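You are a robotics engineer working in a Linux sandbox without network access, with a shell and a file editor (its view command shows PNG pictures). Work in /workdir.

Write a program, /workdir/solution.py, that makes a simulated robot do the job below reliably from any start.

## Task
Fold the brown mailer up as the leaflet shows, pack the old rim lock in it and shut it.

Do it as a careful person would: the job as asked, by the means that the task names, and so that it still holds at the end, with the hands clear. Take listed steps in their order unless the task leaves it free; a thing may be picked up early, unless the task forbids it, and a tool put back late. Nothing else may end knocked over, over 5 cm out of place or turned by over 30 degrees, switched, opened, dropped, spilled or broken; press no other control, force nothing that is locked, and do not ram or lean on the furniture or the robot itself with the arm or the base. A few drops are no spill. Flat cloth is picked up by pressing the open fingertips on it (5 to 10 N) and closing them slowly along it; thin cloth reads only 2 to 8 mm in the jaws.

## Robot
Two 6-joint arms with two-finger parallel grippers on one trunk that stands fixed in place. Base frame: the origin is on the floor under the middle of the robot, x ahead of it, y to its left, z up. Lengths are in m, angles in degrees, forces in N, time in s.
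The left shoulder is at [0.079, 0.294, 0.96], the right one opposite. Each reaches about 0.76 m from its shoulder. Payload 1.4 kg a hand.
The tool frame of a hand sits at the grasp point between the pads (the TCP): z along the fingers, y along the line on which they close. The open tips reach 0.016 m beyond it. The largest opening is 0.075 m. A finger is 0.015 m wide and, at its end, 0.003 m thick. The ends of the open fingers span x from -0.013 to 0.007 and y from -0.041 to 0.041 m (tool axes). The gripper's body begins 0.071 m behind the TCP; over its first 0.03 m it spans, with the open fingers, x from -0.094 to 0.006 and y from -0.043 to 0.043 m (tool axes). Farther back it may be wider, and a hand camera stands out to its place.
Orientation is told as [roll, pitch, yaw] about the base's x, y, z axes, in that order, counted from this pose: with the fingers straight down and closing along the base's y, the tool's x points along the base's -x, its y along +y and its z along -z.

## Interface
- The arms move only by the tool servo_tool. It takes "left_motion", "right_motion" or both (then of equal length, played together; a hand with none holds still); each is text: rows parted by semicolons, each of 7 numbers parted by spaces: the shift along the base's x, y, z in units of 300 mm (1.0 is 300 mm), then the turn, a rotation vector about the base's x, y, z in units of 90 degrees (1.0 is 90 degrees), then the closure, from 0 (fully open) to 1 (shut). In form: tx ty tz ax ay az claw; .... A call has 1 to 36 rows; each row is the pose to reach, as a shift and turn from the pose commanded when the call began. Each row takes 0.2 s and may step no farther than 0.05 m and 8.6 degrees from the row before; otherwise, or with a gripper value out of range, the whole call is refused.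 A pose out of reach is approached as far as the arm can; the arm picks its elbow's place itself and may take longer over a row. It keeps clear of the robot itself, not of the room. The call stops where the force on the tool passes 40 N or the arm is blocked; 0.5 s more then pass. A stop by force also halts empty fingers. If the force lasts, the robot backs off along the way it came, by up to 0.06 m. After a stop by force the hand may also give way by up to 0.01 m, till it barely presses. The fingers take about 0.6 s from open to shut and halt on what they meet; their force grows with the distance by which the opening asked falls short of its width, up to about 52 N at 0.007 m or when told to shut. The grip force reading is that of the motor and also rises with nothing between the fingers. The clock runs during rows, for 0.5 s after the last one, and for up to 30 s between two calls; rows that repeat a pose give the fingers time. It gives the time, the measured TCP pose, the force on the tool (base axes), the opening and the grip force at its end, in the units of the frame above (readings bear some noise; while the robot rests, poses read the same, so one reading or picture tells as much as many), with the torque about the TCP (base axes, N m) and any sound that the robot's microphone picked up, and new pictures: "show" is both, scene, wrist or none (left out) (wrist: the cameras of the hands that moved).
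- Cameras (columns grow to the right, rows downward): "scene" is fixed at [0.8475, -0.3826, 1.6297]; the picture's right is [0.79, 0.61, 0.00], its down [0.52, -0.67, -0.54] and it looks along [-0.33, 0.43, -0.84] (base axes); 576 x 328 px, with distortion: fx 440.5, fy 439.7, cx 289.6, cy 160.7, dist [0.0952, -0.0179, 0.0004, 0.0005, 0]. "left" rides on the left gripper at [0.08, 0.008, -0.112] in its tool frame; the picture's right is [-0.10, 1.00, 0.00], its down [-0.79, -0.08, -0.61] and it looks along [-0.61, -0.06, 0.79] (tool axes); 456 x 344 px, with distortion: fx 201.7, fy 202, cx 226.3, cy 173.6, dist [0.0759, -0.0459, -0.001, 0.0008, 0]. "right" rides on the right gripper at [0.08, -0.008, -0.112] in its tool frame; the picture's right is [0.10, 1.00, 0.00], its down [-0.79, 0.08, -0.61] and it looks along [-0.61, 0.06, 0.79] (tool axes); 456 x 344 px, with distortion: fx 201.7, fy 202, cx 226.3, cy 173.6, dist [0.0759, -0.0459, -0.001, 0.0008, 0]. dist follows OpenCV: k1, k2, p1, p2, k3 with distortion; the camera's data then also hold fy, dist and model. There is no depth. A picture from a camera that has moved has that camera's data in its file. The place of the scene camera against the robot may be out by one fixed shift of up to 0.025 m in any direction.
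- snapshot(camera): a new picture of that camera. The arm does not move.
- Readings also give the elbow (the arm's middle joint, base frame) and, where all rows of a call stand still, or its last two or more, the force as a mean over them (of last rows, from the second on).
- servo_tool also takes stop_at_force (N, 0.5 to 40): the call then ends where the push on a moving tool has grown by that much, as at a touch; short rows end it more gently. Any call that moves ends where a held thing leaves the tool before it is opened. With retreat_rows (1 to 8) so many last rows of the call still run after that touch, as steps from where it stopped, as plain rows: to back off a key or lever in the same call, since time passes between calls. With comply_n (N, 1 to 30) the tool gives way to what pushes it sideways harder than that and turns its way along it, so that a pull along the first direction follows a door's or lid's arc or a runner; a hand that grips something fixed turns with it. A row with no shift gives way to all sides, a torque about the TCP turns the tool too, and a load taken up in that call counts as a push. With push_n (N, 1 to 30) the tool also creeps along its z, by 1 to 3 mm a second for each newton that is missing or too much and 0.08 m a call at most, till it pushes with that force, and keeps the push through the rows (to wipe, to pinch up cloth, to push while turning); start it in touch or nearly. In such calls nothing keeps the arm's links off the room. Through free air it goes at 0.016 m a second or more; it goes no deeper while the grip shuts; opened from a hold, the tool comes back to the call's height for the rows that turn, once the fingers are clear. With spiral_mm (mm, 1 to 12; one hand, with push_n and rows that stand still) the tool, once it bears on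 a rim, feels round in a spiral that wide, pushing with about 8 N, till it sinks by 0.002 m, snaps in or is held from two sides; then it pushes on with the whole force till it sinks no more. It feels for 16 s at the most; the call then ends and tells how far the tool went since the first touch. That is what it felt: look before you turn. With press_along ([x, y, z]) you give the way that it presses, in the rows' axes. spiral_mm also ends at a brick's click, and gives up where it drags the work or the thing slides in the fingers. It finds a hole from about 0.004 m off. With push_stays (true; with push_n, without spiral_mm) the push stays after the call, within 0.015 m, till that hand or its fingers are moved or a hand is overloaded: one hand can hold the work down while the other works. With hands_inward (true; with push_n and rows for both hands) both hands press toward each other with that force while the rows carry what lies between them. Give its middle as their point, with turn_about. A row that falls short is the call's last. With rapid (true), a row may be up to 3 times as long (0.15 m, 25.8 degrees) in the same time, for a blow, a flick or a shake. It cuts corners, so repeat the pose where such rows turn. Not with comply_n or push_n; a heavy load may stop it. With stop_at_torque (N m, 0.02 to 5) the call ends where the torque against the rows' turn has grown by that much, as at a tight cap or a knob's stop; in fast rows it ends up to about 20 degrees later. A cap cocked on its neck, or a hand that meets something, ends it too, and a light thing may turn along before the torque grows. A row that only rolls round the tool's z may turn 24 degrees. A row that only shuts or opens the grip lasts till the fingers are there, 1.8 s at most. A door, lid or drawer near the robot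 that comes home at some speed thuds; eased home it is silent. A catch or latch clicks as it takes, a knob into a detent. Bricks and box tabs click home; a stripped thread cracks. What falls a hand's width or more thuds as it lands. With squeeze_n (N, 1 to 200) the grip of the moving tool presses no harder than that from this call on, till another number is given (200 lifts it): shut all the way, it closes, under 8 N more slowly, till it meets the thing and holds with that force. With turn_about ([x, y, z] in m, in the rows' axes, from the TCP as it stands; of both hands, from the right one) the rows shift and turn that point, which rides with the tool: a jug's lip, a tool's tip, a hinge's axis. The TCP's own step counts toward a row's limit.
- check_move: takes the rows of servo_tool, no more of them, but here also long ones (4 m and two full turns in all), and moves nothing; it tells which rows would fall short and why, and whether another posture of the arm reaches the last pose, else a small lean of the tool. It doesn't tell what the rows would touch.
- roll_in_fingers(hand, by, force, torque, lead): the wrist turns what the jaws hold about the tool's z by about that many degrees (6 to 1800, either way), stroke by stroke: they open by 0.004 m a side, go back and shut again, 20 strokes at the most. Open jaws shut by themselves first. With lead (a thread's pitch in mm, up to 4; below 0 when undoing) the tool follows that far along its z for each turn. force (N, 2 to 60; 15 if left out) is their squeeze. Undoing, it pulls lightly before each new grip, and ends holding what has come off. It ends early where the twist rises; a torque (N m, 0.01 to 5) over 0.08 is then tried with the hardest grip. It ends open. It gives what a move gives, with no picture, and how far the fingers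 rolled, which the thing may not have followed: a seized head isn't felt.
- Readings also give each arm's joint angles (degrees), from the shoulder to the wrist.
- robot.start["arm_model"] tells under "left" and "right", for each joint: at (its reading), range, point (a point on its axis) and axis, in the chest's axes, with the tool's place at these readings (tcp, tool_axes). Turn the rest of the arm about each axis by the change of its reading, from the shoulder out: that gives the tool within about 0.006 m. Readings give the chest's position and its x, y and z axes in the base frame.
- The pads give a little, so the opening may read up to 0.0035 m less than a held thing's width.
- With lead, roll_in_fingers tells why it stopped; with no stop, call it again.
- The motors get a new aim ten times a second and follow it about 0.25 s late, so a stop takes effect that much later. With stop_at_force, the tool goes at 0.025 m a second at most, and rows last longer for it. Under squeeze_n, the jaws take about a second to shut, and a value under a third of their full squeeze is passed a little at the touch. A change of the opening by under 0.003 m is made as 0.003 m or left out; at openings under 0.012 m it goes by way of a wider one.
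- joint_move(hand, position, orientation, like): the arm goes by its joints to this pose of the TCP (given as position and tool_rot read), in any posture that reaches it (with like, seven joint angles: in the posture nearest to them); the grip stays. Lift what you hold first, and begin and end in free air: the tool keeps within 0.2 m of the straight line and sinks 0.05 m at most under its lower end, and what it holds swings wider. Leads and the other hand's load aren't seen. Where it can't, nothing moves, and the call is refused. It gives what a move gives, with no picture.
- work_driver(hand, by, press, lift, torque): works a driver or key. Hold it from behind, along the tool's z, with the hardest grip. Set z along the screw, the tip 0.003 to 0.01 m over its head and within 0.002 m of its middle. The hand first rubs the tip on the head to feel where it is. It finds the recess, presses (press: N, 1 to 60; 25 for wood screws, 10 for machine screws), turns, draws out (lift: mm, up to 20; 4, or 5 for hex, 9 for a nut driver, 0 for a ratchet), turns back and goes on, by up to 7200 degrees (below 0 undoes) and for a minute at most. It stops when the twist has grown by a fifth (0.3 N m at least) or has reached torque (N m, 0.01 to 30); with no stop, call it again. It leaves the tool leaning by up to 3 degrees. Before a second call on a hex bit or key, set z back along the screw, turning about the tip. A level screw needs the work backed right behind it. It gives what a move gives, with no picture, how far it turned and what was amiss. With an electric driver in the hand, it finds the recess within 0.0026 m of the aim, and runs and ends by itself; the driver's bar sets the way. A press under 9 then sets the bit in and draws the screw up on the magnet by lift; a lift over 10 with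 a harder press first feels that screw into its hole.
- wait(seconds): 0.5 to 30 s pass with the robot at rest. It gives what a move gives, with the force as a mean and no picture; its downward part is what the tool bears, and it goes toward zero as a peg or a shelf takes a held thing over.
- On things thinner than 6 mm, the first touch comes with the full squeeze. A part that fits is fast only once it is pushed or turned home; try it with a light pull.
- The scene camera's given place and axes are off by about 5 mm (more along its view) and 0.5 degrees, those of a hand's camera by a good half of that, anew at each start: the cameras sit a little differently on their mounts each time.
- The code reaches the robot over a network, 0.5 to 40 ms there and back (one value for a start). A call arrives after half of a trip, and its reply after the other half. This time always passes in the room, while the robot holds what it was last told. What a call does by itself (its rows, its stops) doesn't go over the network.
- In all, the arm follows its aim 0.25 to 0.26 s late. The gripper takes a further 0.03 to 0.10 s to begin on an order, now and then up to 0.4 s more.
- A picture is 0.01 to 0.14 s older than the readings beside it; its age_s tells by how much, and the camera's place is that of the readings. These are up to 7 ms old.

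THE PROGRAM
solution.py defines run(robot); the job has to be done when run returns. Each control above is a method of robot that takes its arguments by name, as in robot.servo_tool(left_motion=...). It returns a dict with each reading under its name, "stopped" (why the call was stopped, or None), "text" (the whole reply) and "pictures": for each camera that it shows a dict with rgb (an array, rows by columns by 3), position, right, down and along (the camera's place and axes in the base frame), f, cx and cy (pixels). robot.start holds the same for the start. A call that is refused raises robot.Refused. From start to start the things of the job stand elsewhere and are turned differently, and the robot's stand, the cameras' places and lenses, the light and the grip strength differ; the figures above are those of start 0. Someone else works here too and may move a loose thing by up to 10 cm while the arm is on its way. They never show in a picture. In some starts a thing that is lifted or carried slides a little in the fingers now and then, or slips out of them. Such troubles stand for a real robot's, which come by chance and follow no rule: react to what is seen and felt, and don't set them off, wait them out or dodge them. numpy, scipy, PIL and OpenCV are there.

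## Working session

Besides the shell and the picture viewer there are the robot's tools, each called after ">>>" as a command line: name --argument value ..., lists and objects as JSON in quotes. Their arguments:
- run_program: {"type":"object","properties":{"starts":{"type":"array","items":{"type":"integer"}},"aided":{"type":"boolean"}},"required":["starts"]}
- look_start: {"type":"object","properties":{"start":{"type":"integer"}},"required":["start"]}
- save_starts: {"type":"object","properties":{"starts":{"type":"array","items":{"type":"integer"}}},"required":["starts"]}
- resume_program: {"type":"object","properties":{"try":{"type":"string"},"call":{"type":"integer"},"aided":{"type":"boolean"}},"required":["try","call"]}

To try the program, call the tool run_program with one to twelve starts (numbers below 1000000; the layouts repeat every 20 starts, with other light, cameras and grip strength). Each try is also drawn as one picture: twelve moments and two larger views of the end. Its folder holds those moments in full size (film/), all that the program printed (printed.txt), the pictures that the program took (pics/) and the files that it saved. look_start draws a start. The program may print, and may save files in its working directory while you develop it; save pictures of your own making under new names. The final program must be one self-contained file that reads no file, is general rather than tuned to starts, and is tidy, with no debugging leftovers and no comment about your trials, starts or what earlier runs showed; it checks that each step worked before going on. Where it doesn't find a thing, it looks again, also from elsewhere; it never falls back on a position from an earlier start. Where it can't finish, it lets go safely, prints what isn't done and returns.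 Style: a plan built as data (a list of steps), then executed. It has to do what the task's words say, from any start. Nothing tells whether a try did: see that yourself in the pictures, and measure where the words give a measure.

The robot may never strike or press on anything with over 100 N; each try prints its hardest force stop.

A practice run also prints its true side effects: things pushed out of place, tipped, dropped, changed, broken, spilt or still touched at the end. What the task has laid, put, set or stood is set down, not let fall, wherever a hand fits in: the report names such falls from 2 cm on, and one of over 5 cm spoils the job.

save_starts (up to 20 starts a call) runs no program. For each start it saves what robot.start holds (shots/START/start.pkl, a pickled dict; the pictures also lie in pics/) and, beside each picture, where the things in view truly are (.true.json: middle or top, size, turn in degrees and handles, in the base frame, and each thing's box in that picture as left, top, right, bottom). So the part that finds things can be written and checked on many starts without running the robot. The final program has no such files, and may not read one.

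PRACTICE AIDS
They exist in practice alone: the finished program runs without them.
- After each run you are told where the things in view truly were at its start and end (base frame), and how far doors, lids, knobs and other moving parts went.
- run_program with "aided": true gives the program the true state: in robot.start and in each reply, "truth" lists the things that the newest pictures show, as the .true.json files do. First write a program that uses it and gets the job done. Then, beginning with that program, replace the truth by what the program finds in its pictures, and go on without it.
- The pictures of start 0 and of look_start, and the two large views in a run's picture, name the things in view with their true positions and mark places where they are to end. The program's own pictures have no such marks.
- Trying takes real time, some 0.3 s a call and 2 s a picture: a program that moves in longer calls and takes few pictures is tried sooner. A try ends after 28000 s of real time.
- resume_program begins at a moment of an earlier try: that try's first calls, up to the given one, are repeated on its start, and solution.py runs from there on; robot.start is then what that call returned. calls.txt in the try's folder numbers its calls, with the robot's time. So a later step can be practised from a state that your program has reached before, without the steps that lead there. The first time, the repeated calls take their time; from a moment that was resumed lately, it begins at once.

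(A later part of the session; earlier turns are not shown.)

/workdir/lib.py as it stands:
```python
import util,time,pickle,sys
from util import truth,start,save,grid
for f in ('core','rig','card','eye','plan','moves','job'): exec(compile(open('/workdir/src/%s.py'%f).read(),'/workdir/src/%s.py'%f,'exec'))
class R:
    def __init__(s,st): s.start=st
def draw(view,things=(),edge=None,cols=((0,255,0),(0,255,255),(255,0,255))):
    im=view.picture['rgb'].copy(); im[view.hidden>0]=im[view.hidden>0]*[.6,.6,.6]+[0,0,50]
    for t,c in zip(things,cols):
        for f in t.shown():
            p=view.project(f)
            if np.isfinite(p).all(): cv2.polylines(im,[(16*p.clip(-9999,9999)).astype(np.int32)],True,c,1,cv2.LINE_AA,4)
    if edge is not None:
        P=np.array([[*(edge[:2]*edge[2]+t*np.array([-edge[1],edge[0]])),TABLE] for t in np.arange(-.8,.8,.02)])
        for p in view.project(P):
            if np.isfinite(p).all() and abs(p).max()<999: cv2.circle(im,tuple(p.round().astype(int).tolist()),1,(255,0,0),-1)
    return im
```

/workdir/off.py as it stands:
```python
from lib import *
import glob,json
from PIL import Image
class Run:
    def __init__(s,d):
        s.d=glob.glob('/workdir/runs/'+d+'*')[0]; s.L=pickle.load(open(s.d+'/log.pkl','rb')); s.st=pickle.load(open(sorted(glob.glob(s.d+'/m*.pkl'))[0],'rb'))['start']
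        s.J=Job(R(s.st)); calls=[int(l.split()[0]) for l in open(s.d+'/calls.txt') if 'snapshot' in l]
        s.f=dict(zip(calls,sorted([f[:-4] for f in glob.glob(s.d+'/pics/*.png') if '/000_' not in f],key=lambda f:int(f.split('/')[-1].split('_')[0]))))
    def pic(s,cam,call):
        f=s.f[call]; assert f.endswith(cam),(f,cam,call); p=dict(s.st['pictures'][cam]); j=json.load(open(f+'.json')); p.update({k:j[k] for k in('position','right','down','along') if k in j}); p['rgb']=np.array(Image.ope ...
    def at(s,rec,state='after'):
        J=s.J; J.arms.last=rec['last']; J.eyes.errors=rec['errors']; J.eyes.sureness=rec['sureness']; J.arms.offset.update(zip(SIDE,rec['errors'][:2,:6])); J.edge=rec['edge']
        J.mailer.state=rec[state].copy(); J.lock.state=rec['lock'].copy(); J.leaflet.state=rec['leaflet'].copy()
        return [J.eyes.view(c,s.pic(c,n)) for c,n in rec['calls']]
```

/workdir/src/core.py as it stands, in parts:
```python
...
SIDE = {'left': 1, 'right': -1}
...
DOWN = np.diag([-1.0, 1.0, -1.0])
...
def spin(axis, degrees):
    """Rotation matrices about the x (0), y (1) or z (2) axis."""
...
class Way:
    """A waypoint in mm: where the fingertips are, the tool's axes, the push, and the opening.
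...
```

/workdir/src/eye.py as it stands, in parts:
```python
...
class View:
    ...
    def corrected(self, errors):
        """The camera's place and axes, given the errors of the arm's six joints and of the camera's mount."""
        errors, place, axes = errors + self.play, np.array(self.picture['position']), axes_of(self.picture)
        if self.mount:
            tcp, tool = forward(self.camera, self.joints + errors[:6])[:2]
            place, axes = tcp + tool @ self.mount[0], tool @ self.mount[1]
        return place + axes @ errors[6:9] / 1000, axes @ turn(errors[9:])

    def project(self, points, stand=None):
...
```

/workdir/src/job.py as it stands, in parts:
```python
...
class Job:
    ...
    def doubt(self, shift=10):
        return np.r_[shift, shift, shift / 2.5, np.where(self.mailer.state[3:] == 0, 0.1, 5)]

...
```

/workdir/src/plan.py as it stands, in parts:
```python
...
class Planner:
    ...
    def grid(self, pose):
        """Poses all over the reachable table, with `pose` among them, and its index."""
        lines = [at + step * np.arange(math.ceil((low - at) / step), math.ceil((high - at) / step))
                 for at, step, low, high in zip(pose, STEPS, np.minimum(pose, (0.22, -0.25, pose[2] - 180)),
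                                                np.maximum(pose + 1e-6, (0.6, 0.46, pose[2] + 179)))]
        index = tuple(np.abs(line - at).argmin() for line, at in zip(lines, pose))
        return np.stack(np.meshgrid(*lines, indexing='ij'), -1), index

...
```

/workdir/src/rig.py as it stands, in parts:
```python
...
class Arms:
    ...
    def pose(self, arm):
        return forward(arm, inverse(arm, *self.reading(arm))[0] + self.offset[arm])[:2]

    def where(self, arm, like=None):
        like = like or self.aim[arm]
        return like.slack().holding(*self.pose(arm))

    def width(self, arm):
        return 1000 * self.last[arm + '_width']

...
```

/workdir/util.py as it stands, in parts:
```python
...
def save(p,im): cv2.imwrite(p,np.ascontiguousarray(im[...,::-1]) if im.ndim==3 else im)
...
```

```bash
cd /workdir; d=runs/063_start9; awk '/^MARK 176/,/^MARK 204/' $d/trace.txt | cut -c1-130 | head -16;  awk '/^MARK 217/,/^MARK 273/' $d/trace.txt | cut -c1-140; d=runs/063_start3; awk '/^MARK 303/,/^MARK 333/' $d/trace.txt | cut -c1-140
```

```text
MARK 176 t319 stage 4
   look 179 err(7 -3 0) cov0.72 
  180 t330 box(359 179 14) |l(32 -57 88) e(0 0 -2) w68 
   look 183 err(7 -2 0) cov0.69 
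  184 t333 box(359 179 14) |l(31 -57 16) e(0 0 1) w68 
  185 t335 box(358 186 14) |l(30 -53 16) e(-1 5 1) w3 fr=88 ba=87
  186 t336 box(358 186 14) |l(30 -53 16) e(-1 5 1) w2 
  187 t341 box(414 229 -91) |l(27 -45 19) e(1 2 0) w2 
  188 t341 box(416 229 -91) |l(28 -46 20) e(0 1 0) w2 
  189 t342 box(418 229 -90) |l(26 -57 14) e(0 -1 -1) w68 fr=62
  190 t344 box(418 229 -90) |l(27 -56 89) e(1 1 -1) w68 
  191 t346 box(418 229 -90) |l(-48 -44 260) e(0 0 1) w75 
   look 194 err(2 9 0) cov0.73 
 carried left 11 to(416 228 -91) miss(2 1 1)
 > fold the right front ear in: right m25 opt 0/0
  195 t352 box(418 229 -90) |l(-23 -46 88) e(-1 0 -2) w68 
MARK 217 t386 stage 4
   look 220 err(3 9 0) cov0.71 
 > fold the right front ear in: right m25 opt 0/0
  221 t393 box(452 229 -91) |l(-23 -45 90) e(0 0 0) w68 
   look 224 err(3 10 0) cov0.68 
  225 t396 box(452 229 -91) |l(-23 -45 14) e(-1 -1 -1) w68 
  226 t398 box(462 229 -92) |l(-22 -45 15) e(0 4 0) w2 fr=89 ba=85
  227 t400 box(462 229 -92) |l(-21 -46 14) e(0 4 -1) w2 
  228 t403 box(462 229 -92) |r(168 -88 74) e(2 -1 -2) w0 
   look 231 err(2 10 1) cov0.71 
  232 t406 box(462 229 -92) |r(116 -80 15) e(1 -1 -1) w0 
  233 t409 box(462 229 -91) |r(73 -13 18) e(-1 -2 2) w0 |l(-22 -45 14) e(0 4 -1) w2 rfe=114
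  234 t409 box(462 229 -91) |r(65 -18 18) e(0 -1 2) w0 |l(-22 -45 14) e(0 4 -1) w2 rfe=133
  235 t410 box(462 229 -91) |r(65 -18 18) e(0 -1 2) w0 
  236 t417 box(462 229 -91) |r(65 -18 18) e(-1 -2 2) w0 
  237 t419 box(462 229 -92) |r(154 -9 99) e(1 0 -2) w0 |l(-22 -46 14) e(0 4 -1) w2 rfe=79
  238 t422 box(462 229 -92) |r(213 -33 243) e(0 1 -3) w75 
  239 t423 box(463 229 -92) |l(-22 -45 16) e(0 1 2) w2 
  240 t424 box(465 229 -92) |l(-22 -58 14) e(-1 0 -1) w68 fr=62
  241 t425 box(465 229 -92) |l(-21 -57 90) e(0 1 0) w68 
  242 t428 box(465 229 -92) |l(-46 -34 261) e(0 0 1) w75 
   look 245 err(2 9 0) cov0.72 tu 19/-1 rfe 90/78 rw 10/0
MARK 245 t428 stage 4
 > fold the right back ear in: right m25 opt 3/0
  246 t434 box(465 229 -92) |l(-23 -44 89) e(0 1 -1) w68 
   look 249 err(2 10 0) cov0.68 tu 20/-1 rfe 90/78 rw 12/0
  250 t437 box(465 229 -92) |l(-23 -44 14) e(0 0 -1) w68 
  251 t439 box(478 227 -93) |l(-23 -45 17) e(1 8 2) w2 fr=88 lbe=-38
  252 t440 box(478 228 -93) |l(-22 -46 16) e(0 7 1) w2 
  253 t443 box(478 228 -93) |r(150 108 75) e(1 0 -1) w0 
   look 256 err(-1 9 1) cov0.74 rfe 90/78
  257 t446 box(478 228 -92) |r(99 119 18) e(0 1 2) w0 
  258 t450 box(477 228 -92) |r(69 33 19) e(-2 2 3) w0 |l(-23 -45 16) e(0 6 1) w2 ba=83 rbe=118
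  259 t450 box(478 228 -92) |r(63 39 20) e(0 4 4) w0 |l(-23 -46 16) e(0 6 1) w2 ba=79 rbe=138
  260 t451 box(478 228 -92) |r(63 39 20) e(0 4 4) w0 
  261 t452 box(478 228 -92) |r(61 36 20) e(-2 1 4) w0 
  262 t452 box(478 228 -92) |r(61 36 19) e(-2 1 3) w0 
  263 t453 box(478 228 -92) |r(62 36 16) e(-1 0 0) w0 rbe=135
  264 t460 box(478 228 -92) |r(62 36 16) e(-1 0 0) w0 
  265 t462 box(478 228 -92) |r(152 31 99) e(1 0 -2) w0 |l(-23 -46 16) e(0 6 1) w2 rbe=79
  266 t465 box(478 228 -92) |r(117 -90 202) e(-2 0 1) w75 
  267 t466 box(479 228 -92) |l(-23 -45 18) e(0 2 3) w2 
  268 t467 box(481 227 -92) |l(-25 -62 11) e(0 -1 -4) w68 fr=62
  269 t469 box(481 227 -92) |l(-25 -61 89) e(0 0 -1) w68 
  270 t472 box(481 227 -92) |l(-49 -37 261) e(1 -1 0) w75 
   look 273 err(1 9 0) cov0.73 rfe 90/78 rbe 90/79
MARK 273 t472 stage 4
MARK 303 t544 stage 5
 > roll the left side wall over: left m25 opt 0/13
  304 t552 box(478 -147 -96) |r(45 -53 89) e(-1 2 -1) w68 
   look 307 err(0 -1 1) cov0.80 
  308 t555 box(478 -147 -96) |r(45 -56 14) e(0 -2 -1) w68 
  309 t557 box(484 -150 -97) |r(43 -53 14) e(0 2 -1) w6 fr=83
  310 t558 box(480 -148 -96) |r(45 -50 13) e(1 1 -2) w2 fr=89
  311 t562 box(480 -148 -96) |l(-238 -22 80) e(-2 -1 0) w0 
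   look 314 err(1 0 1) cov0.83 
  315 t565 box(480 -151 -95) |r(46 -50 26) e(1 3 1) w2 ro=11 tilt=13
  316 t567 box(480 -151 -95) |l(-165 -15 6) e(0 -1 -1) w0 
  317 t569 box(480 -154 -96) |r(42 -51 13) e(4 1 -2) w2 lo=15 lt=8 li=7 ro=1 tilt=0
  318 t574 box(480 -154 -96) |l(-73 -2 17) e(-8 -1 -3) w52 |r(42 -51 13) e(4 1 -2) w2 lfe=89 lo=89 lt=86 li=77
  319 t575 box(480 -150 -96) |l(-86 -4 22) e(0 -3 -6) w8 lt=68 li=112
  320 t577 box(479 -150 -96) |l(-86 -5 19) e(0 -5 -9) w9 
  321 t580 box(479 -150 -96) |l(-87 -6 3) e(-1 -6 -7) w9 lbe=90 lt=79 li=102
  322 t582 box(479 -150 -96) |l(-89 -3 23) e(-3 -3 -5) w30 
  323 t584 box(479 -150 -96) |l(-84 -4 62) e(-2 -1 -4) w0 
  324 t586 box(479 -150 -96) |l(-82 -2 51) e(0 0 0) w0 ba=89 lt=86 li=93
    324 heard: click
  325 t588 box(479 -150 -96) |l(-84 -3 96) e(-1 0 -5) w0 
  326 t591 box(479 -150 -96) |l(-101 -87 217) e(-1 -1 -2) w75 
  327 t592 box(479 -150 -96) |r(42 -50 14) e(-2 0 2) w2 
  328 t593 box(479 -150 -96) |r(42 -57 13) e(0 -1 -2) w68 
  329 t594 box(479 -150 -96) |r(41 -55 90) e(-1 1 0) w68 
  330 t597 box(479 -150 -96) |r(118 -86 220) e(0 0 1) w75 
   look 333 err(0 0 1) cov0.82 
MARK 333 t597 stage 5
```

```bash
cd /workdir; cat > u6.py <<'E'
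from off import *
name=sys.argv[1]; learn=int(sys.argv[2]); r=Run(name); J=r.J; E=None
for k,rec in enumerate(r.L):
    if k<4: continue
    if learn and E is not None: rec=dict(rec,errors=E[0],sureness=E[1])
    V=r.at(rec); J.eyes.fit(V,J.mailer,J.doubt(),learn=bool(learn)); E=(J.eyes.errors,J.eyes.sureness)
    p=rec['true']; M=spin(2,-p[2]); e=M@np.r_[(J.mailer.pose-p)[:2]*1000,0]; s='%d box%s'%(rec['calls'][-1][1],np.round(e[:2]).astype(int))
    for i,h in enumerate(SIDE):
        J.arms.offset[h]=r.L[4]['errors'][i,:6]; a=J.arms.where(h,Way((0,0,0),DOWN)).at
        if a[2]>110: continue
        J.arms.offset[h]=J.eyes.errors[i,:6]; b=J.arms.where(h,Way((0,0,0),DOWN)).at
        J.arms.offset[h]=J.eyes.errors[i,:6]+V[i].play[:6]; c=J.arms.where(h,Way((0,0,0),DOWN)).at
        s+=' | %s z%.0f learnt%s play%s'%(h[0],a[2],np.round(M@(b-a)).astype(int),np.round(M@(c-b)).astype(int))
    if '|' in s: print(s)
print(J.eyes.errors.round(1).tolist())
E
export OMP_NUM_THREADS=1; python u6.py 063_start9 0 > /tmp/a1 & python u6.py 063_start9 1 > /tmp/a2; wait; paste <(cut -c1-100 /tmp/a1 | sed 's/learnt\[0 0 0\]//g') /tmp/a2 | column -t -s$'\t' | cut -c1-230
```

```text
bash: column: command not found
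```

```bash
cd /workdir; sed 's/learnt\[0 0 0\]//g' /tmp/a1 | awk 'NR%2==1' | cut -c1-100; echo; awk 'NR%2==1' /tmp/a2 | cut -c1-130; tail -1 /tmp/a2
```

```text
25 box[ 4 -5] | l z93  play[1 1 0]
49 box[ 5 -3] | l z5  play[-1 -1  0] | r z94  play[ 0  0 -1]
78 box[ 7 -3] | l z4  play[1 0 0] | r z93  play[ 0  0 -1]
106 box[ 7 -4] | l z3  play[1 0 0] | r z50  play[1 0 0]
126 box[ 7 -2] | l z2  play[1 0 0] | r z49  play[0 0 0]
153 box[ 6 -3] | r z-4  play[2 2 2]
183 box[ 7 -2] | l z88  play[1 0 0]
211 box[ 2 10] | l z88  play[0 0 0]
231 box[2 9] | l z14  play[0 2 1] | r z74  play[-1  2  2]
256 box[-1  9] | l z16  play[0 2 0] | r z75  play[1 2 1]
291 box[0 9] | r z92  play[0 0 0]
319 box[2 9] | r z92  play[0 1 1]
[[0.4, 0.1, -0.4, -0.8, 0.6, -0.4, -0.5, -1.7, -3.3, -0.1, -0.0, -0.0], [0.4, 0.2, 0.4, -3.0, 0.7, 0

25 box[ 4 -5] | l z93 learnt[1 1 1] play[1 1 0]
49 box[ 5 -2] | l z5 learnt[ 0  1 -1] play[-1  0  0] | r z94 learnt[0 3 0] play[ 0  0 -1]
78 box[ 7 -1] | l z4 learnt[1 2 0] play[0 0 0] | r z93 learnt[-1  4  0] play[ 0 -1 -1]
106 box[ 7 -1] | l z3 learnt[ 1  2 -1] play[0 0 0] | r z50 learnt[-1  3  0] play[1 1 1]
126 box[7 1] | l z2 learnt[ 1  3 -1] play[0 0 0] | r z49 learnt[-1  3  0] play[0 0 0]
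153 box[6 2] | r z-4 learnt[-1  3  0] play[2 3 4]
183 box[7 1] | l z88 learnt[ 3  4 -1] play[1 0 0]
211 box[-2  8] | l z88 learnt[-4  0  0] play[0 0 0]
231 box[-2  8] | l z14 learnt[-4  0  0] play[0 2 1] | r z74 learnt[-3  0  2] play[-1  2  1]
256 box[-4  8] | l z16 learnt[-5  0  0] play[0 1 0] | r z75 learnt[-3  0  2] play[1 2 0]
291 box[-3  7] | r z92 learnt[-3  0  1] play[ 1  0 -1]
319 box[-1  8] | r z92 learnt[-3  1  1] play[0 0 0]
[[0.1, -0.1, -0.1, -1.0, 1.3, -0.3, -1.2, 0.0, -4.9, -0.1, 0.1, 0.1], [0.4, 0.4, 0.1, -3.3, 0.2, 0.5, -0.4, 1.5, 2.6, -0.2, 0.0, 0
[[0.1, -0.1, -0.1, -1.0, 1.3, -0.3, -1.2, 0.0, -4.9, -0.1, 0.1, 0.1], [0.4, 0.4, 0.1, -3.3, 0.2, 0.5, -0.4, 1.5, 2.6, -0.2, 0.0, 0.0], [0.0, 0.0, 0.0, 0.0, 0.0, 0.0, 15.8, 8.3, 8.9, 0.4, -0.3, -1.1]]
```

```bash
cd /workdir; cat > u7.py <<'E'
from off import *
ims=[]
for name in ('063_start3','063_start9'):
    r=Run(name); J=r.J
    for k in (0,2):
        rec=dict(r.L[k],errors=r.L[4]['errors']); V=r.at(rec)
        for i,h in enumerate(SIDE):
            v=V[i]; tcp,ax=J.arms.pose(h); w=J.arms.width(h); v.play[:]=0
            for s in (-1,1):
                P=tcp+np.array([[x,s*w/2000,z] for x,z in((-.004,.016),(.005,.016))])@ax.T
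                p=v.project(P); n=v.project(P,v.corrected(np.r_[rec['errors'][i,:6],np.zeros(6)])); c=n.mean(0).round()
                im=cv2.resize(cv2.getRectSubPix(v.picture['rgb'],(36,36),tuple(map(float,c))),None,fx=5,fy=5,interpolation=cv2.INTER_CUBIC); im=(255*(im/255.)**.6).astype(np.uint8)
                for q,col in ((p,(0,255,0)),(n,(255,0,0))):
                    for x in q: cv2.circle(im,tuple(((x-c+18)*5).round().astype(int).tolist()),2,col,-1)
                ims.append(im)
save('v/a.png',grid(ims,8))
E
python u7.py
```

```text
(no output)
```

View /workdir/v/a.png

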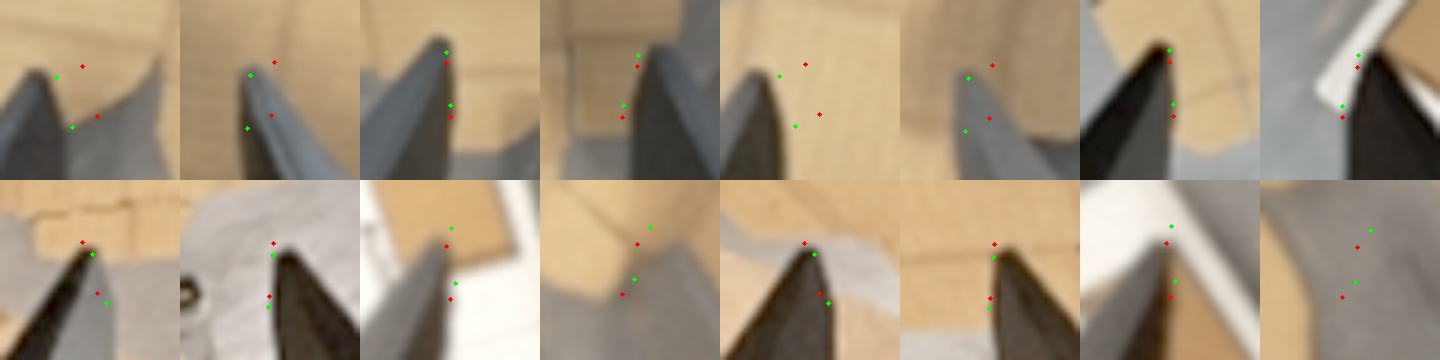

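```bash
cd /workdir; grep -n "def pinch" -A12 dev/*.py | cut -c1-220 | head -30; grep -n "carried\|plan carry" -B1 -A1 runs/05[7-9]*/out.txt runs/060*/out.txt | cut -c1-200 | tail -24
```

```text
dev/e13.py:1:def pinch(g,h,u,angle,sways=(0,15,-15,30,-30)):
dev/e13.py-2-    c,s=cs(angle)
dev/e13.py-3-    def make(flip,sway):
dev/e13.py-4-        a=Way((u,-49.5-16*c,1.5+16*s),blade(90,90-angle,flip,sway),gap=36); return [a.by(0,-70*c,70*s),a]
dev/e13.py-5-    L=g.best(h,make,(1,-1),sways); g.to({h:L},step=20); g.do({h:L[1].but(gap=0)},squeeze_n=25,dwell=3); g.say('pinch',h); return L[1].but(gap=0)
dev/e13.py-6-def back(g,h='left'):
dev/e13.py-7-    o=OTHER[h]; U=50
dev/e13.py-8-    def make(flip,sway):
dev/e13.py-9-        R=blade(270,45,flip,sway); L=[Way((U,256,70),R),Way((U,250,6),R),Way((U,216,6),R)]
dev/e13.py-10-        for a in (15,30,45):
dev/e13.py-11-            c,s=cs(a); L.append(Way((U,49.5+185*c-16,185*s-18),R,(0,-s,c)))
dev/e13.py-12-        for a,r in ((62,160),(80,140),(98,105),(114,75),(128,52),(138,43)):
dev/e13.py-13-            c,s=cs(a); f=200/r; L.append(Way((U,49.5+r*c+4*s,r*s-4*c+1.5),R,(0,-f*s,f*c)))
--
dev/moves.py:46:def pinch(places, force=0):
dev/moves.py-47-    """Ways to take the front wall between the fingers and to hold it upright, pressing down with a force."""
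dev/moves.py-48-    options = []
dev/moves.py-49-    for u, flip, sway in itertools.product(places, FLIPS, (10, 30, -10)):
dev/moves.py-50-        spread = 33 * np.tan(np.radians([-max(sway, 0), 45 - sway])) + (-7, 5)
dev/moves.py-51-        if np.abs(u + flip * spread).max() < 74:
dev/moves.py-52-            way = Way((u, FRONT, 15), blade(90, 0, flip, sway))
dev/moves.py-53-            wide = way.by(0, -5, 0).but(gap=68)
dev/moves.py-54-            options.append(Option([wide.by(0, 0, 75), wide, way, way.but(push=(0, 0, -force))], abs(sway - 15) / 10))
dev/moves.py-55-    return options
dev/moves.py-56-
dev/moves.py-57-
dev/moves.py-58-def from_below(u):
```

```bash
cd /workdir && wc -l src/*.py && cat b.sh && cat ed.py && cat src/core.py src/rig.py
```

```text
  114 src/card.py
  268 src/core.py
  101 src/dbg.py
  266 src/eye.py
  464 src/job.py
  225 src/moves.py
  238 src/plan.py
  125 src/rig.py
 1801 total
#!/bin/bash
# b.sh final | b.sh UPTO [state]
cd /workdir; cat src/core.py src/rig.py src/card.py src/eye.py src/plan.py src/moves.py src/job.py > solution.py
if [ "$1" != final ]; then cat src/dbg.py >> solution.py; echo "UPTO=${1:-9}; LIMIT=${LIMIT:-1500}; STATES=[$([ -n "$2" ] && echo "'$(ls -d /workdir/runs/$2*)/m$3.pkl'")]" >> solution.py; fi
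python -m py_compile solution.py
def sub(f,a,b):
    s=open('/workdir/src/'+f).read(); assert s.count(a)==1,(f,s.count(a),a); open('/workdir/src/'+f,'w').write(s.replace(a,b))
def cut(f,a,b,new):
    s=open('/workdir/src/'+f).read(); assert s.count(a)==1,(f,s.count(a),a); i=s.index(a); j=s.index(b,i+1) if b else len(s); open('/workdir/src/'+f,'w').write(s[:i]+new+s[j:])
import collections
import contextlib
import functools
import itertools
import math
import re

import cv2
import numpy as np
from scipy.spatial import cKDTree
from scipy.spatial.transform import Rotation

SIDE = {'left': 1, 'right': -1}
OTHER = {'left': 'right', 'right': 'left'}
TABLE = 0.740
OPEN = 75.0
DOWN = np.diag([-1.0, 1.0, -1.0])


def cs(degrees):
    return np.cos(np.radians(degrees)), np.sin(np.radians(degrees))


def spin(axis, degrees):
    """Rotation matrices about the x (0), y (1) or z (2) axis."""
    c, s = cs(np.asarray(degrees, float))
    m = np.zeros(c.shape + (3, 3))
    i, j = (axis + 1) % 3, (axis + 2) % 3
    m[..., axis, axis] = 1
    m[..., i, i] = m[..., j, j] = c
    m[..., j, i], m[..., i, j] = s, -s
    return m


def turn(vector):
    return Rotation.from_rotvec(np.radians(vector)).as_matrix()


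def turn_of(matrix):
    return Rotation.from_matrix(matrix).as_rotvec(degrees=True)


def apply(matrix, vector):
    return (matrix @ np.asarray(vector, float)[..., None])[..., 0]


def unit(vector):
    vector = np.asarray(vector, float)
    return vector / max(np.linalg.norm(vector), 1e-9)


def wrap(degrees):
    return (degrees + 180) % 360 - 180


def hand(camera, lean=0.0, toward=0.0):
    """Tool axes: the camera faces azimuth `camera`, then the fingers lean to point `toward`."""
    c, s = cs(toward)
    return turn(np.array([s, -c, 0]) * lean) @ spin(2, camera - 180) @ DOWN


def blade(toward, lean, flip, sway=0.0):
    """Tool axes with the flat of the fingers facing azimuth `toward` and leaning to point that way.

    The camera is to the left (flip 1) or right (-1); `sway` leans the hand toward its camera's side."""
    c, s = cs(toward)
    return turn(np.array([s, -c, 0]) * lean) @ hand(toward + 90 * flip, sway, toward - 90 * flip)


# ---------------------------------------------------------------- the arms

UPPER, FORE, WRIST, BEND = 0.2639, 0.2523, 0.074, 13.77
WRIST_AT = np.array([-0.0442, 0, -0.1662])
TIP = np.array([0.0005, 0, 0.0155])
LIMITS = np.array([[-148, 173], [-88, 118], [2, 142], [-88, 88], [2, 178], [-118, 118]], float)
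STIFFNESS = np.array([80, 80, 80, 10, 10, 10.0])
STICTION = np.array([0.25, 0.7, 0.43, 0.4, 0.4, 0.35])
BALLS = np.array([[0, 0, 0, .012], [-.022, 0, -.065, .04], [-.065, 0, -.08, .035], [-.05, 0, -.112, .04],
                  [-.044, 0, -.174, .035], [.085, 0, -.123, .02], [0, .04, -.075, .01], [0, -.04, -.075, .01]])
HULL = np.array([[0, 0, .005, .008], [-.012, 0, -.025, .02], [-.022, 0, -.065, .03], [-.078, .022, -.073, .022],
                 [-.078, -.022, -.073, .022], [-.044, 0, -.118, .03], [-.045, 0, -.16, .038], [.086, 0, -.121, .019],
                 [.042, 0, -.122, .012], [-.011, .04, -.078, .012], [-.011, -.04, -.078, .012]])
RADII = np.append(HULL[:, 3], [0.035, 0.037, 0.051, 0.042, 0.04, 0.045, 0.075, 0.055, 0.05])


def forward(arm, q):
    """TCP, tool axes, and a point on and the direction of each joint's axis."""
    s = SIDE[arm]
    q = np.moveaxis(np.asarray(q, float), -1, 0)
    swing = spin(2, -s * q[0])
    base = np.broadcast_to([0.06, 0.3 * s, 0.96], swing.shape[:-1])
    shoulder = base + 0.02 * swing[..., 0]
    elbow = shoulder + UPPER * (swing @ spin(1, q[1]))[..., 2]
    knuckle = elbow + FORE * (swing @ spin(1, q[1] + q[2] - BEND))[..., 2]
    pitched = swing @ spin(1, q[1] + q[2] + q[3])
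    wrist = knuckle + WRIST * pitched[..., 2]
    axes = pitched @ spin(0, -s * (q[4] - 90)) @ spin(2, -s * q[5])
    across = swing[..., 1]
    return (wrist - axes @ WRIST_AT, axes, np.stack([base, shoulder, elbow, knuckle, wrist, wrist], -2),
            np.stack([-s * swing[..., 2], across, across, across, -s * pitched[..., 0], -s * axes[..., 2]], -2))


def inverse(arm, tcp, axes):
    """Joint angles, and by how much the arm is short of being stretched out."""
    s = SIDE[arm]
    w = tcp + axes @ WRIST_AT - [0.06, 0.3 * s, 0.96]
    swing = np.degrees(np.arctan2(w[..., 1], w[..., 0]))
    m = spin(2, -swing) @ axes
    pitch = np.degrees(np.arctan2(m[..., 0, 2], m[..., 2, 2])) % 360
    m = spin(1, -pitch) @ m
    yaw = np.degrees(np.arctan2(-m[..., 1, 2], m[..., 2, 2]))
    m = spin(0, -yaw) @ m
    roll = np.degrees(np.arctan2(m[..., 1, 0], m[..., 0, 0]))
    c, n = cs(pitch)
    r, z = np.hypot(w[..., 0], w[..., 1]) - 0.02 - WRIST * n, w[..., 2] - WRIST * c
    far = np.hypot(r, z)
    e = np.arccos(np.clip((far ** 2 - UPPER ** 2 - FORE ** 2) / (2 * UPPER * FORE), -1, 1))
    q1 = np.degrees(np.arctan2(r, z) - np.arctan2(FORE * np.sin(e), UPPER + FORE * np.cos(e)))
    q2 = np.degrees(e) + BEND
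    return np.stack([-s * swing, q1, q2, pitch - q1 - q2, 90 - s * yaw, -s * roll], -1), UPPER + FORE - far


def deflection(arm, q, point, force):
    """How far the soft joints must be commanded past q to push with `force` at `point`."""
    _, _, origins, axes = forward(arm, q)
    return np.degrees(apply(np.cross(axes, point[..., None, :] - origins), force) / STIFFNESS)


def give(arm, way):
    """How many mm the fingertips give for each newton, as a matrix."""
    _, _, origins, axes = forward(arm, way.joints(arm))
    levers = np.cross(axes, way.point - origins)
    return 1000 * levers.T @ (levers / STIFFNESS[:, None])


def balls(shape, tcp, axes):
    return tcp[..., None, :] + shape[:, :3] @ np.swapaxes(axes, -1, -2)


def margin(arm, tcp, axes, point=None, force=None):
    """Room in mm before a pose meets the arm's reach, a joint's end or the robot's mounting plate."""
    q, slack = inverse(arm, tcp, axes)
    if force is not None and np.any(force):
        q = q + deflection(arm, q, point, force)
        tcp, axes = forward(arm, q)[:2]
    at = balls(BALLS, tcp, axes)
    dx, dz = at[..., 0] - 0.153, np.maximum(at[..., 2] - 0.855, 0.805 - at[..., 2])
    plate = np.hypot(np.maximum(dx, 0), np.maximum(dz, 0)) + np.minimum(np.maximum(dx, dz), 0) - BALLS[:, 3] - 0.018
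    ends = np.minimum(q - LIMITS[:, 0], LIMITS[:, 1] - q).min(-1)
    return np.minimum(np.minimum(2000 * (slack - 0.003), 1000 * plate.min(-1)), 3 * (ends - 2))


def apart(one, two):
    """Room in mm between two hands, each given as (tcp, axes)."""
    a, b = balls(HULL, *one), balls(HULL, *two)
    gaps = np.linalg.norm(a[..., :, None, :] - b[..., None, :, :], axis=-1) - HULL[:, 3, None] - HULL[:, 3]
    return 1000 * gaps.min((-1, -2))


class Way:
    """A waypoint in mm: where the fingertips are, the tool's axes, the push, and the opening.

    `finger` is -1 or 1 to place one fingertip at the point, 0 to place the middle between them."""

    def __init__(self, at, axes, push=(0, 0, 0), gap=0.0, finger=0.0, stay=0.0):
        self.at, self.axes, self.push = np.array(at, float), axes, np.array(push, float)
        self.gap, self.finger, self.stay = gap, finger, stay

    def but(self, **changes):
        return Way(**{**self.__dict__, **changes})

    def by(self, *shift):
        return self.but(at=self.at + shift)

    def slack(self):
        return self.but(push=(0, 0, 0), stay=0)

    def on(self, pose):
        """From the frame of a thing at pose (x, y, yaw) to the frame of the table."""
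        m = spin(2, pose[2])
        return self.but(at=m @ self.at + [1000 * pose[0], 1000 * pose[1], 0], axes=m @ self.axes, push=m @ self.push)

    def mirror(self, x=1, y=1):
        m = np.diag([x, y, 1.0])
        return self.but(at=m @ self.at, axes=m @ self.axes @ np.diag([1.0, x * y, 1]), push=m @ self.push,
                        finger=self.finger * x * y)

    def about(self, centre, vector):
        m = turn(vector)
        return self.but(at=m @ (self.at - centre) + centre, axes=m @ self.axes)

    def toward(self, other, t):
        def mix(name):
            return getattr(self, name) * (1 - t) + getattr(other, name) * t
        axes = turn(turn_of(other.axes @ self.axes.T) * t) @ self.axes
        return Way(mix('at'), axes, mix('push'), mix('gap'), mix('finger'))

    def holding(self, tcp, axes):
        """The same waypoint with the tool at this pose."""
        point = tcp + axes @ (TIP + [0, self.finger * self.gap / 2000, 0])
        return self.but(at=(point - [0, 0, TABLE]) * 1000, axes=axes)

    def joints(self, arm):
        return inverse(arm, self.tcp, self.axes)[0]

    @property
    def point(self):
        return self.at / 1000 + [0, 0, TABLE]

    @property
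    def tcp(self):
        return self.point - self.axes @ (TIP + [0, self.finger * self.gap / 2000, 0])


class Block:
    """A box on the table that the hands and the mailer keep away from. Its front may rise at a slope."""

    def __init__(self, pose, length, width, height, slope=90):
        self.pose, self.half, self.slope = np.array(pose, float), np.array([length / 2, width / 2, height]), cs(slope)

    def distance(self, points):
        local = (points - [*self.pose[:2], TABLE]) @ spin(2, self.pose[2])
        beyond, (c, s) = np.abs(local) - self.half, self.slope
        beyond[..., 1] = np.maximum(beyond[..., 1], local[..., 2] * c - (local[..., 1] + self.half[1]) * s)
        return np.linalg.norm(np.maximum(beyond, 0), axis=-1) + np.minimum(beyond.max(-1), 0)


def placed(points, poses):
    """Points (n, 3) in metres, seen from each of the poses (x, y, yaw)."""
    poses = np.atleast_2d(poses)
    return np.asarray(points) @ np.swapaxes(spin(2, poses[:, 2]), -1, -2) + (poses * [1, 1, 0])[:, None]


def room(arm, ways, poses, blocks=()):
    """The least margin along the ways, for each pose (x, y, yaw) of the frame they are given in."""
    poses = np.atleast_2d(poses)
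    tcp, axes = stack(ways, poses)
    least = margin(arm, tcp, axes, placed([way.point for way in ways], poses),
                   placed([way.push for way in ways], poses * [0, 0, 1])).min(-1)
    some = least > -20
    at = limbs(arm, tcp[some], axes[some])[..., :14, :]
    for block in blocks:
        least[some] = np.minimum(least[some], 1000 * (block.distance(at) - RADII[:14]).min((-1, -2)))
    return least


def stack(ways, poses=None):
    """The tool's poses at these waypoints, if need be for each pose of the frame they are given in."""
    tcp, axes = np.array([way.tcp for way in ways]), np.array([way.axes for way in ways])
    return (tcp, axes) if poses is None else (placed(tcp, poses), spin(2, poses[:, 2])[:, None] @ axes)


def limbs(arm, tcp, axes):
    """The centres of balls that cover the hand, the wrist's motor, the forearm and the upper arm."""
    _, _, origins, directions = forward(arm, inverse(arm, tcp, axes)[0])
    shoulder, elbow, knuckle, wrist = (origins[..., k, :] for k in range(1, 5))
    motor, fore = SIDE[arm] * directions[..., 4, :], (elbow - knuckle) / FORE
    ridge = np.cross(directions[..., 2, :], fore)
    centres = [wrist + 0.07 * motor + 0.1 * (wrist - knuckle), wrist + 0.067 * motor - 0.28 * (wrist - knuckle), knuckle]
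    centres += [knuckle + along * fore + up * ridge for along, up in ((.051, .013), (.109, .028), (.165, .036), (.222, .038))]
    centres += [elbow + t * (shoulder - elbow) for t in (0.2, 0.55)]
    return np.concatenate([balls(HULL, tcp, axes), np.stack(centres, -2)], -2)


def arms_apart(left, right):
    """Room in mm between the whole arms, each given as (tcp, axes) in the base frame."""
    gaps = np.linalg.norm(limbs('left', *left)[..., None, :] - limbs('right', *right)[..., None, :, :], axis=-1)
    return 1000 * (gaps - RADII[:, None] - RADII).min((-1, -2)) - 10


SHORT = r'(left|right) hand out of reach.*?\(row (\d+):.*?short by ([\d.]+) m'


class Trouble(Exception):
    """Something did not go as planned."""


class Arms:
    """Moves the hands along waypoints, making up for the joints' offsets, friction and softness."""

    def __init__(self, robot):
        self.robot, self.last, self.clicks, self.adrift, self.shortfall = robot, robot.start, 0, set(), 0.0
        self.offset = {arm: np.zeros(6) for arm in SIDE}
        self.heading = {arm: np.zeros(6) for arm in SIDE}
        self.command = {arm: self.reading(arm) for arm in SIDE}
        self.aim = {arm: self.where(arm, Way((0, 0, 0), DOWN, gap=OPEN)) for arm in SIDE}

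    def reading(self, arm):
        axes = Rotation.from_euler('xyz', self.last[arm + '_tool_rot'], degrees=True).as_matrix() @ DOWN
        return np.array(self.last[arm + '_position'], float), axes

    def pose(self, arm):
        return forward(arm, inverse(arm, *self.reading(arm))[0] + self.offset[arm])[:2]

    def where(self, arm, like=None):
        like = like or self.aim[arm]
        return like.slack().holding(*self.pose(arm))

    def width(self, arm):
        return 1000 * self.last[arm + '_width']

    def go(self, paths, step=30.0, swing=7.0, dwell=0, laden=False, **options):
        """Both hands run through their waypoints together, at most `step` mm and `swing` degrees a row."""
        paths = {arm: [self.aim[arm]] + ([ways] if isinstance(ways, Way) else list(ways))
                 for arm, ways in paths.items()}
        rows = {arm: [] for arm in paths}
        for k in range(max(map(len, paths.values())) - 1):
            legs = {arm: (ways[min(k, len(ways) - 1)], ways[min(k + 1, len(ways) - 1)]) for arm, ways in paths.items()}
            count = max(math.ceil(max(1000 * np.linalg.norm(b.tcp - a.tcp) / step,
                                      np.linalg.norm(turn_of(b.axes @ a.axes.T)) / swing, 0.2)
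                                  + np.linalg.norm(b.push - a.push) / 4 - 0.1) for a, b in legs.values())
            pause = round(5 * max(ways[k + 1].stay for ways in paths.values() if k + 1 < len(ways)))
            for arm, (a, b) in legs.items():
                rows[arm] += [a.toward(b, (i + 1) / count) for i in range(count)] + [a.toward(b, 1)] * pause
        orders = self.split({arm: self.orders(arm, ways + ways[-1:] * dwell) for arm, ways in rows.items()})
        self.aim.update({arm: ways[-1] for arm, ways in rows.items()})
        self.shortfall = 0.0
        while any(orders.values()):
            done = self.send({arm: some[:36] for arm, some in orders.items()}, laden, options)
            orders = self.split({arm: some[done:] for arm, some in orders.items()})

    def track(self, arm, ways, most=6.0, within=2.5, **options):
        """Brings the fingertips to each waypoint in turn, pushing up to `most` newtons harder to get there."""
        extra = np.zeros(3)
        for way in ways:
            extra = extra / 2
            for _ in range(4):
                self.go({arm: way.but(push=way.push + extra)}, **options)
                miss = way.at - self.where(arm).at
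                if np.linalg.norm(miss) < within:
                    break
                extra = extra + 0.8 * np.linalg.solve(give(arm, way) + np.eye(3), miss)
                extra *= min(1, most / np.linalg.norm(extra))
            if np.linalg.norm(miss) > 10:
                return False
        return True

    def settle(self, arm):
        """In free air: tells the arm its pose outright, if a call was cut short or it is not where it should be."""
        if arm in self.adrift or math.dist(self.where(arm).at, self.aim[arm].at) > 15:
            tcp, axes = self.command[arm]
            rot = Rotation.from_matrix(axes @ DOWN).as_euler('xyz', degrees=True)
            like = np.insert(inverse(arm, tcp, axes)[0], 2, 0)
            with contextlib.suppress(self.robot.Refused):
                self.last = self.robot.joint_move(hand=arm, position=list(tcp), orientation=list(rot), like=list(like))
                self.adrift.remove(arm)

    def orders(self, arm, ways):
        before, orders = self.aim[arm].joints(arm), []
        for way in ways:
            q = way.joints(arm)
            self.heading[arm] = np.clip(self.heading[arm] + (q - before) / 0.2, -1, 1)
            before = q
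            q = q - self.offset[arm] + STICTION * self.heading[arm] + deflection(arm, q, way.point, way.push)
            orders.append((*forward(arm, q)[:2], float(np.clip(1 - way.gap / OPEN, 0, 1))))
        return orders

    def split(self, orders):
        """Divides the rows that step farther than a row may."""
        done = {arm: [(*self.command[arm], None)] for arm in orders}
        for row in zip(*orders.values()):
            legs = [(done[arm][-1], order) for arm, order in zip(orders, row)]
            count = 1 + int(max(max(np.linalg.norm(b[0] - a[0]) / 0.049, np.linalg.norm(turn_of(b[1] @ a[1].T)) / 8.4)
                                for a, b in legs))
            for arm, (a, b) in zip(orders, legs):
                done[arm] += [(a[0] + (b[0] - a[0]) * t, turn(turn_of(b[1] @ a[1].T) * t) @ a[1], b[2])
                              for t in np.arange(1, count + 1) / count]
        return {arm: some[1:] for arm, some in done.items()}

    def send(self, orders, laden, options):
        """Plays the rows, and tells how many of them are done with."""
        motions = {}
        for arm, some in orders.items():
            tcp, axes = self.command[arm]
            rows = [(*(p - tcp) / 0.3, *turn_of(m @ axes.T) / 90, claw) for p, m, claw in some]
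            motions[arm + '_motion'] = ';'.join(' '.join('%.6f' % x for x in row) for row in rows)
        self.last = self.robot.servo_tool(**motions, **options)
        stop, text = self.last['stopped'], self.last['text']
        self.clicks += 'heard: click' in text
        short = {arm: (int(row), float(by)) for arm, row, by in re.findall(SHORT, text)}
        done = min([row for row, _ in short.values()] + [36])
        for arm, some in orders.items():
            tcp, axes, _ = some[:done][-1]
            if arm in short:
                tcp = tcp + short[arm][1] * unit(self.reading(arm)[0] - tcp)
            self.command[arm] = self.reading(arm) if stop else (tcp, axes)
        self.adrift |= set(orders if stop else short)
        self.shortfall += sum(by for _, by in short.values())
        if self.shortfall > 0.025:
            raise Trouble('a pose was out of reach')
        if stop and (laden or 'left the tool' not in stop):
            raise Trouble(stop)
        return max(int(re.search(r'row (\d+)', stop)[1]) - 1, 1) if stop else done
```

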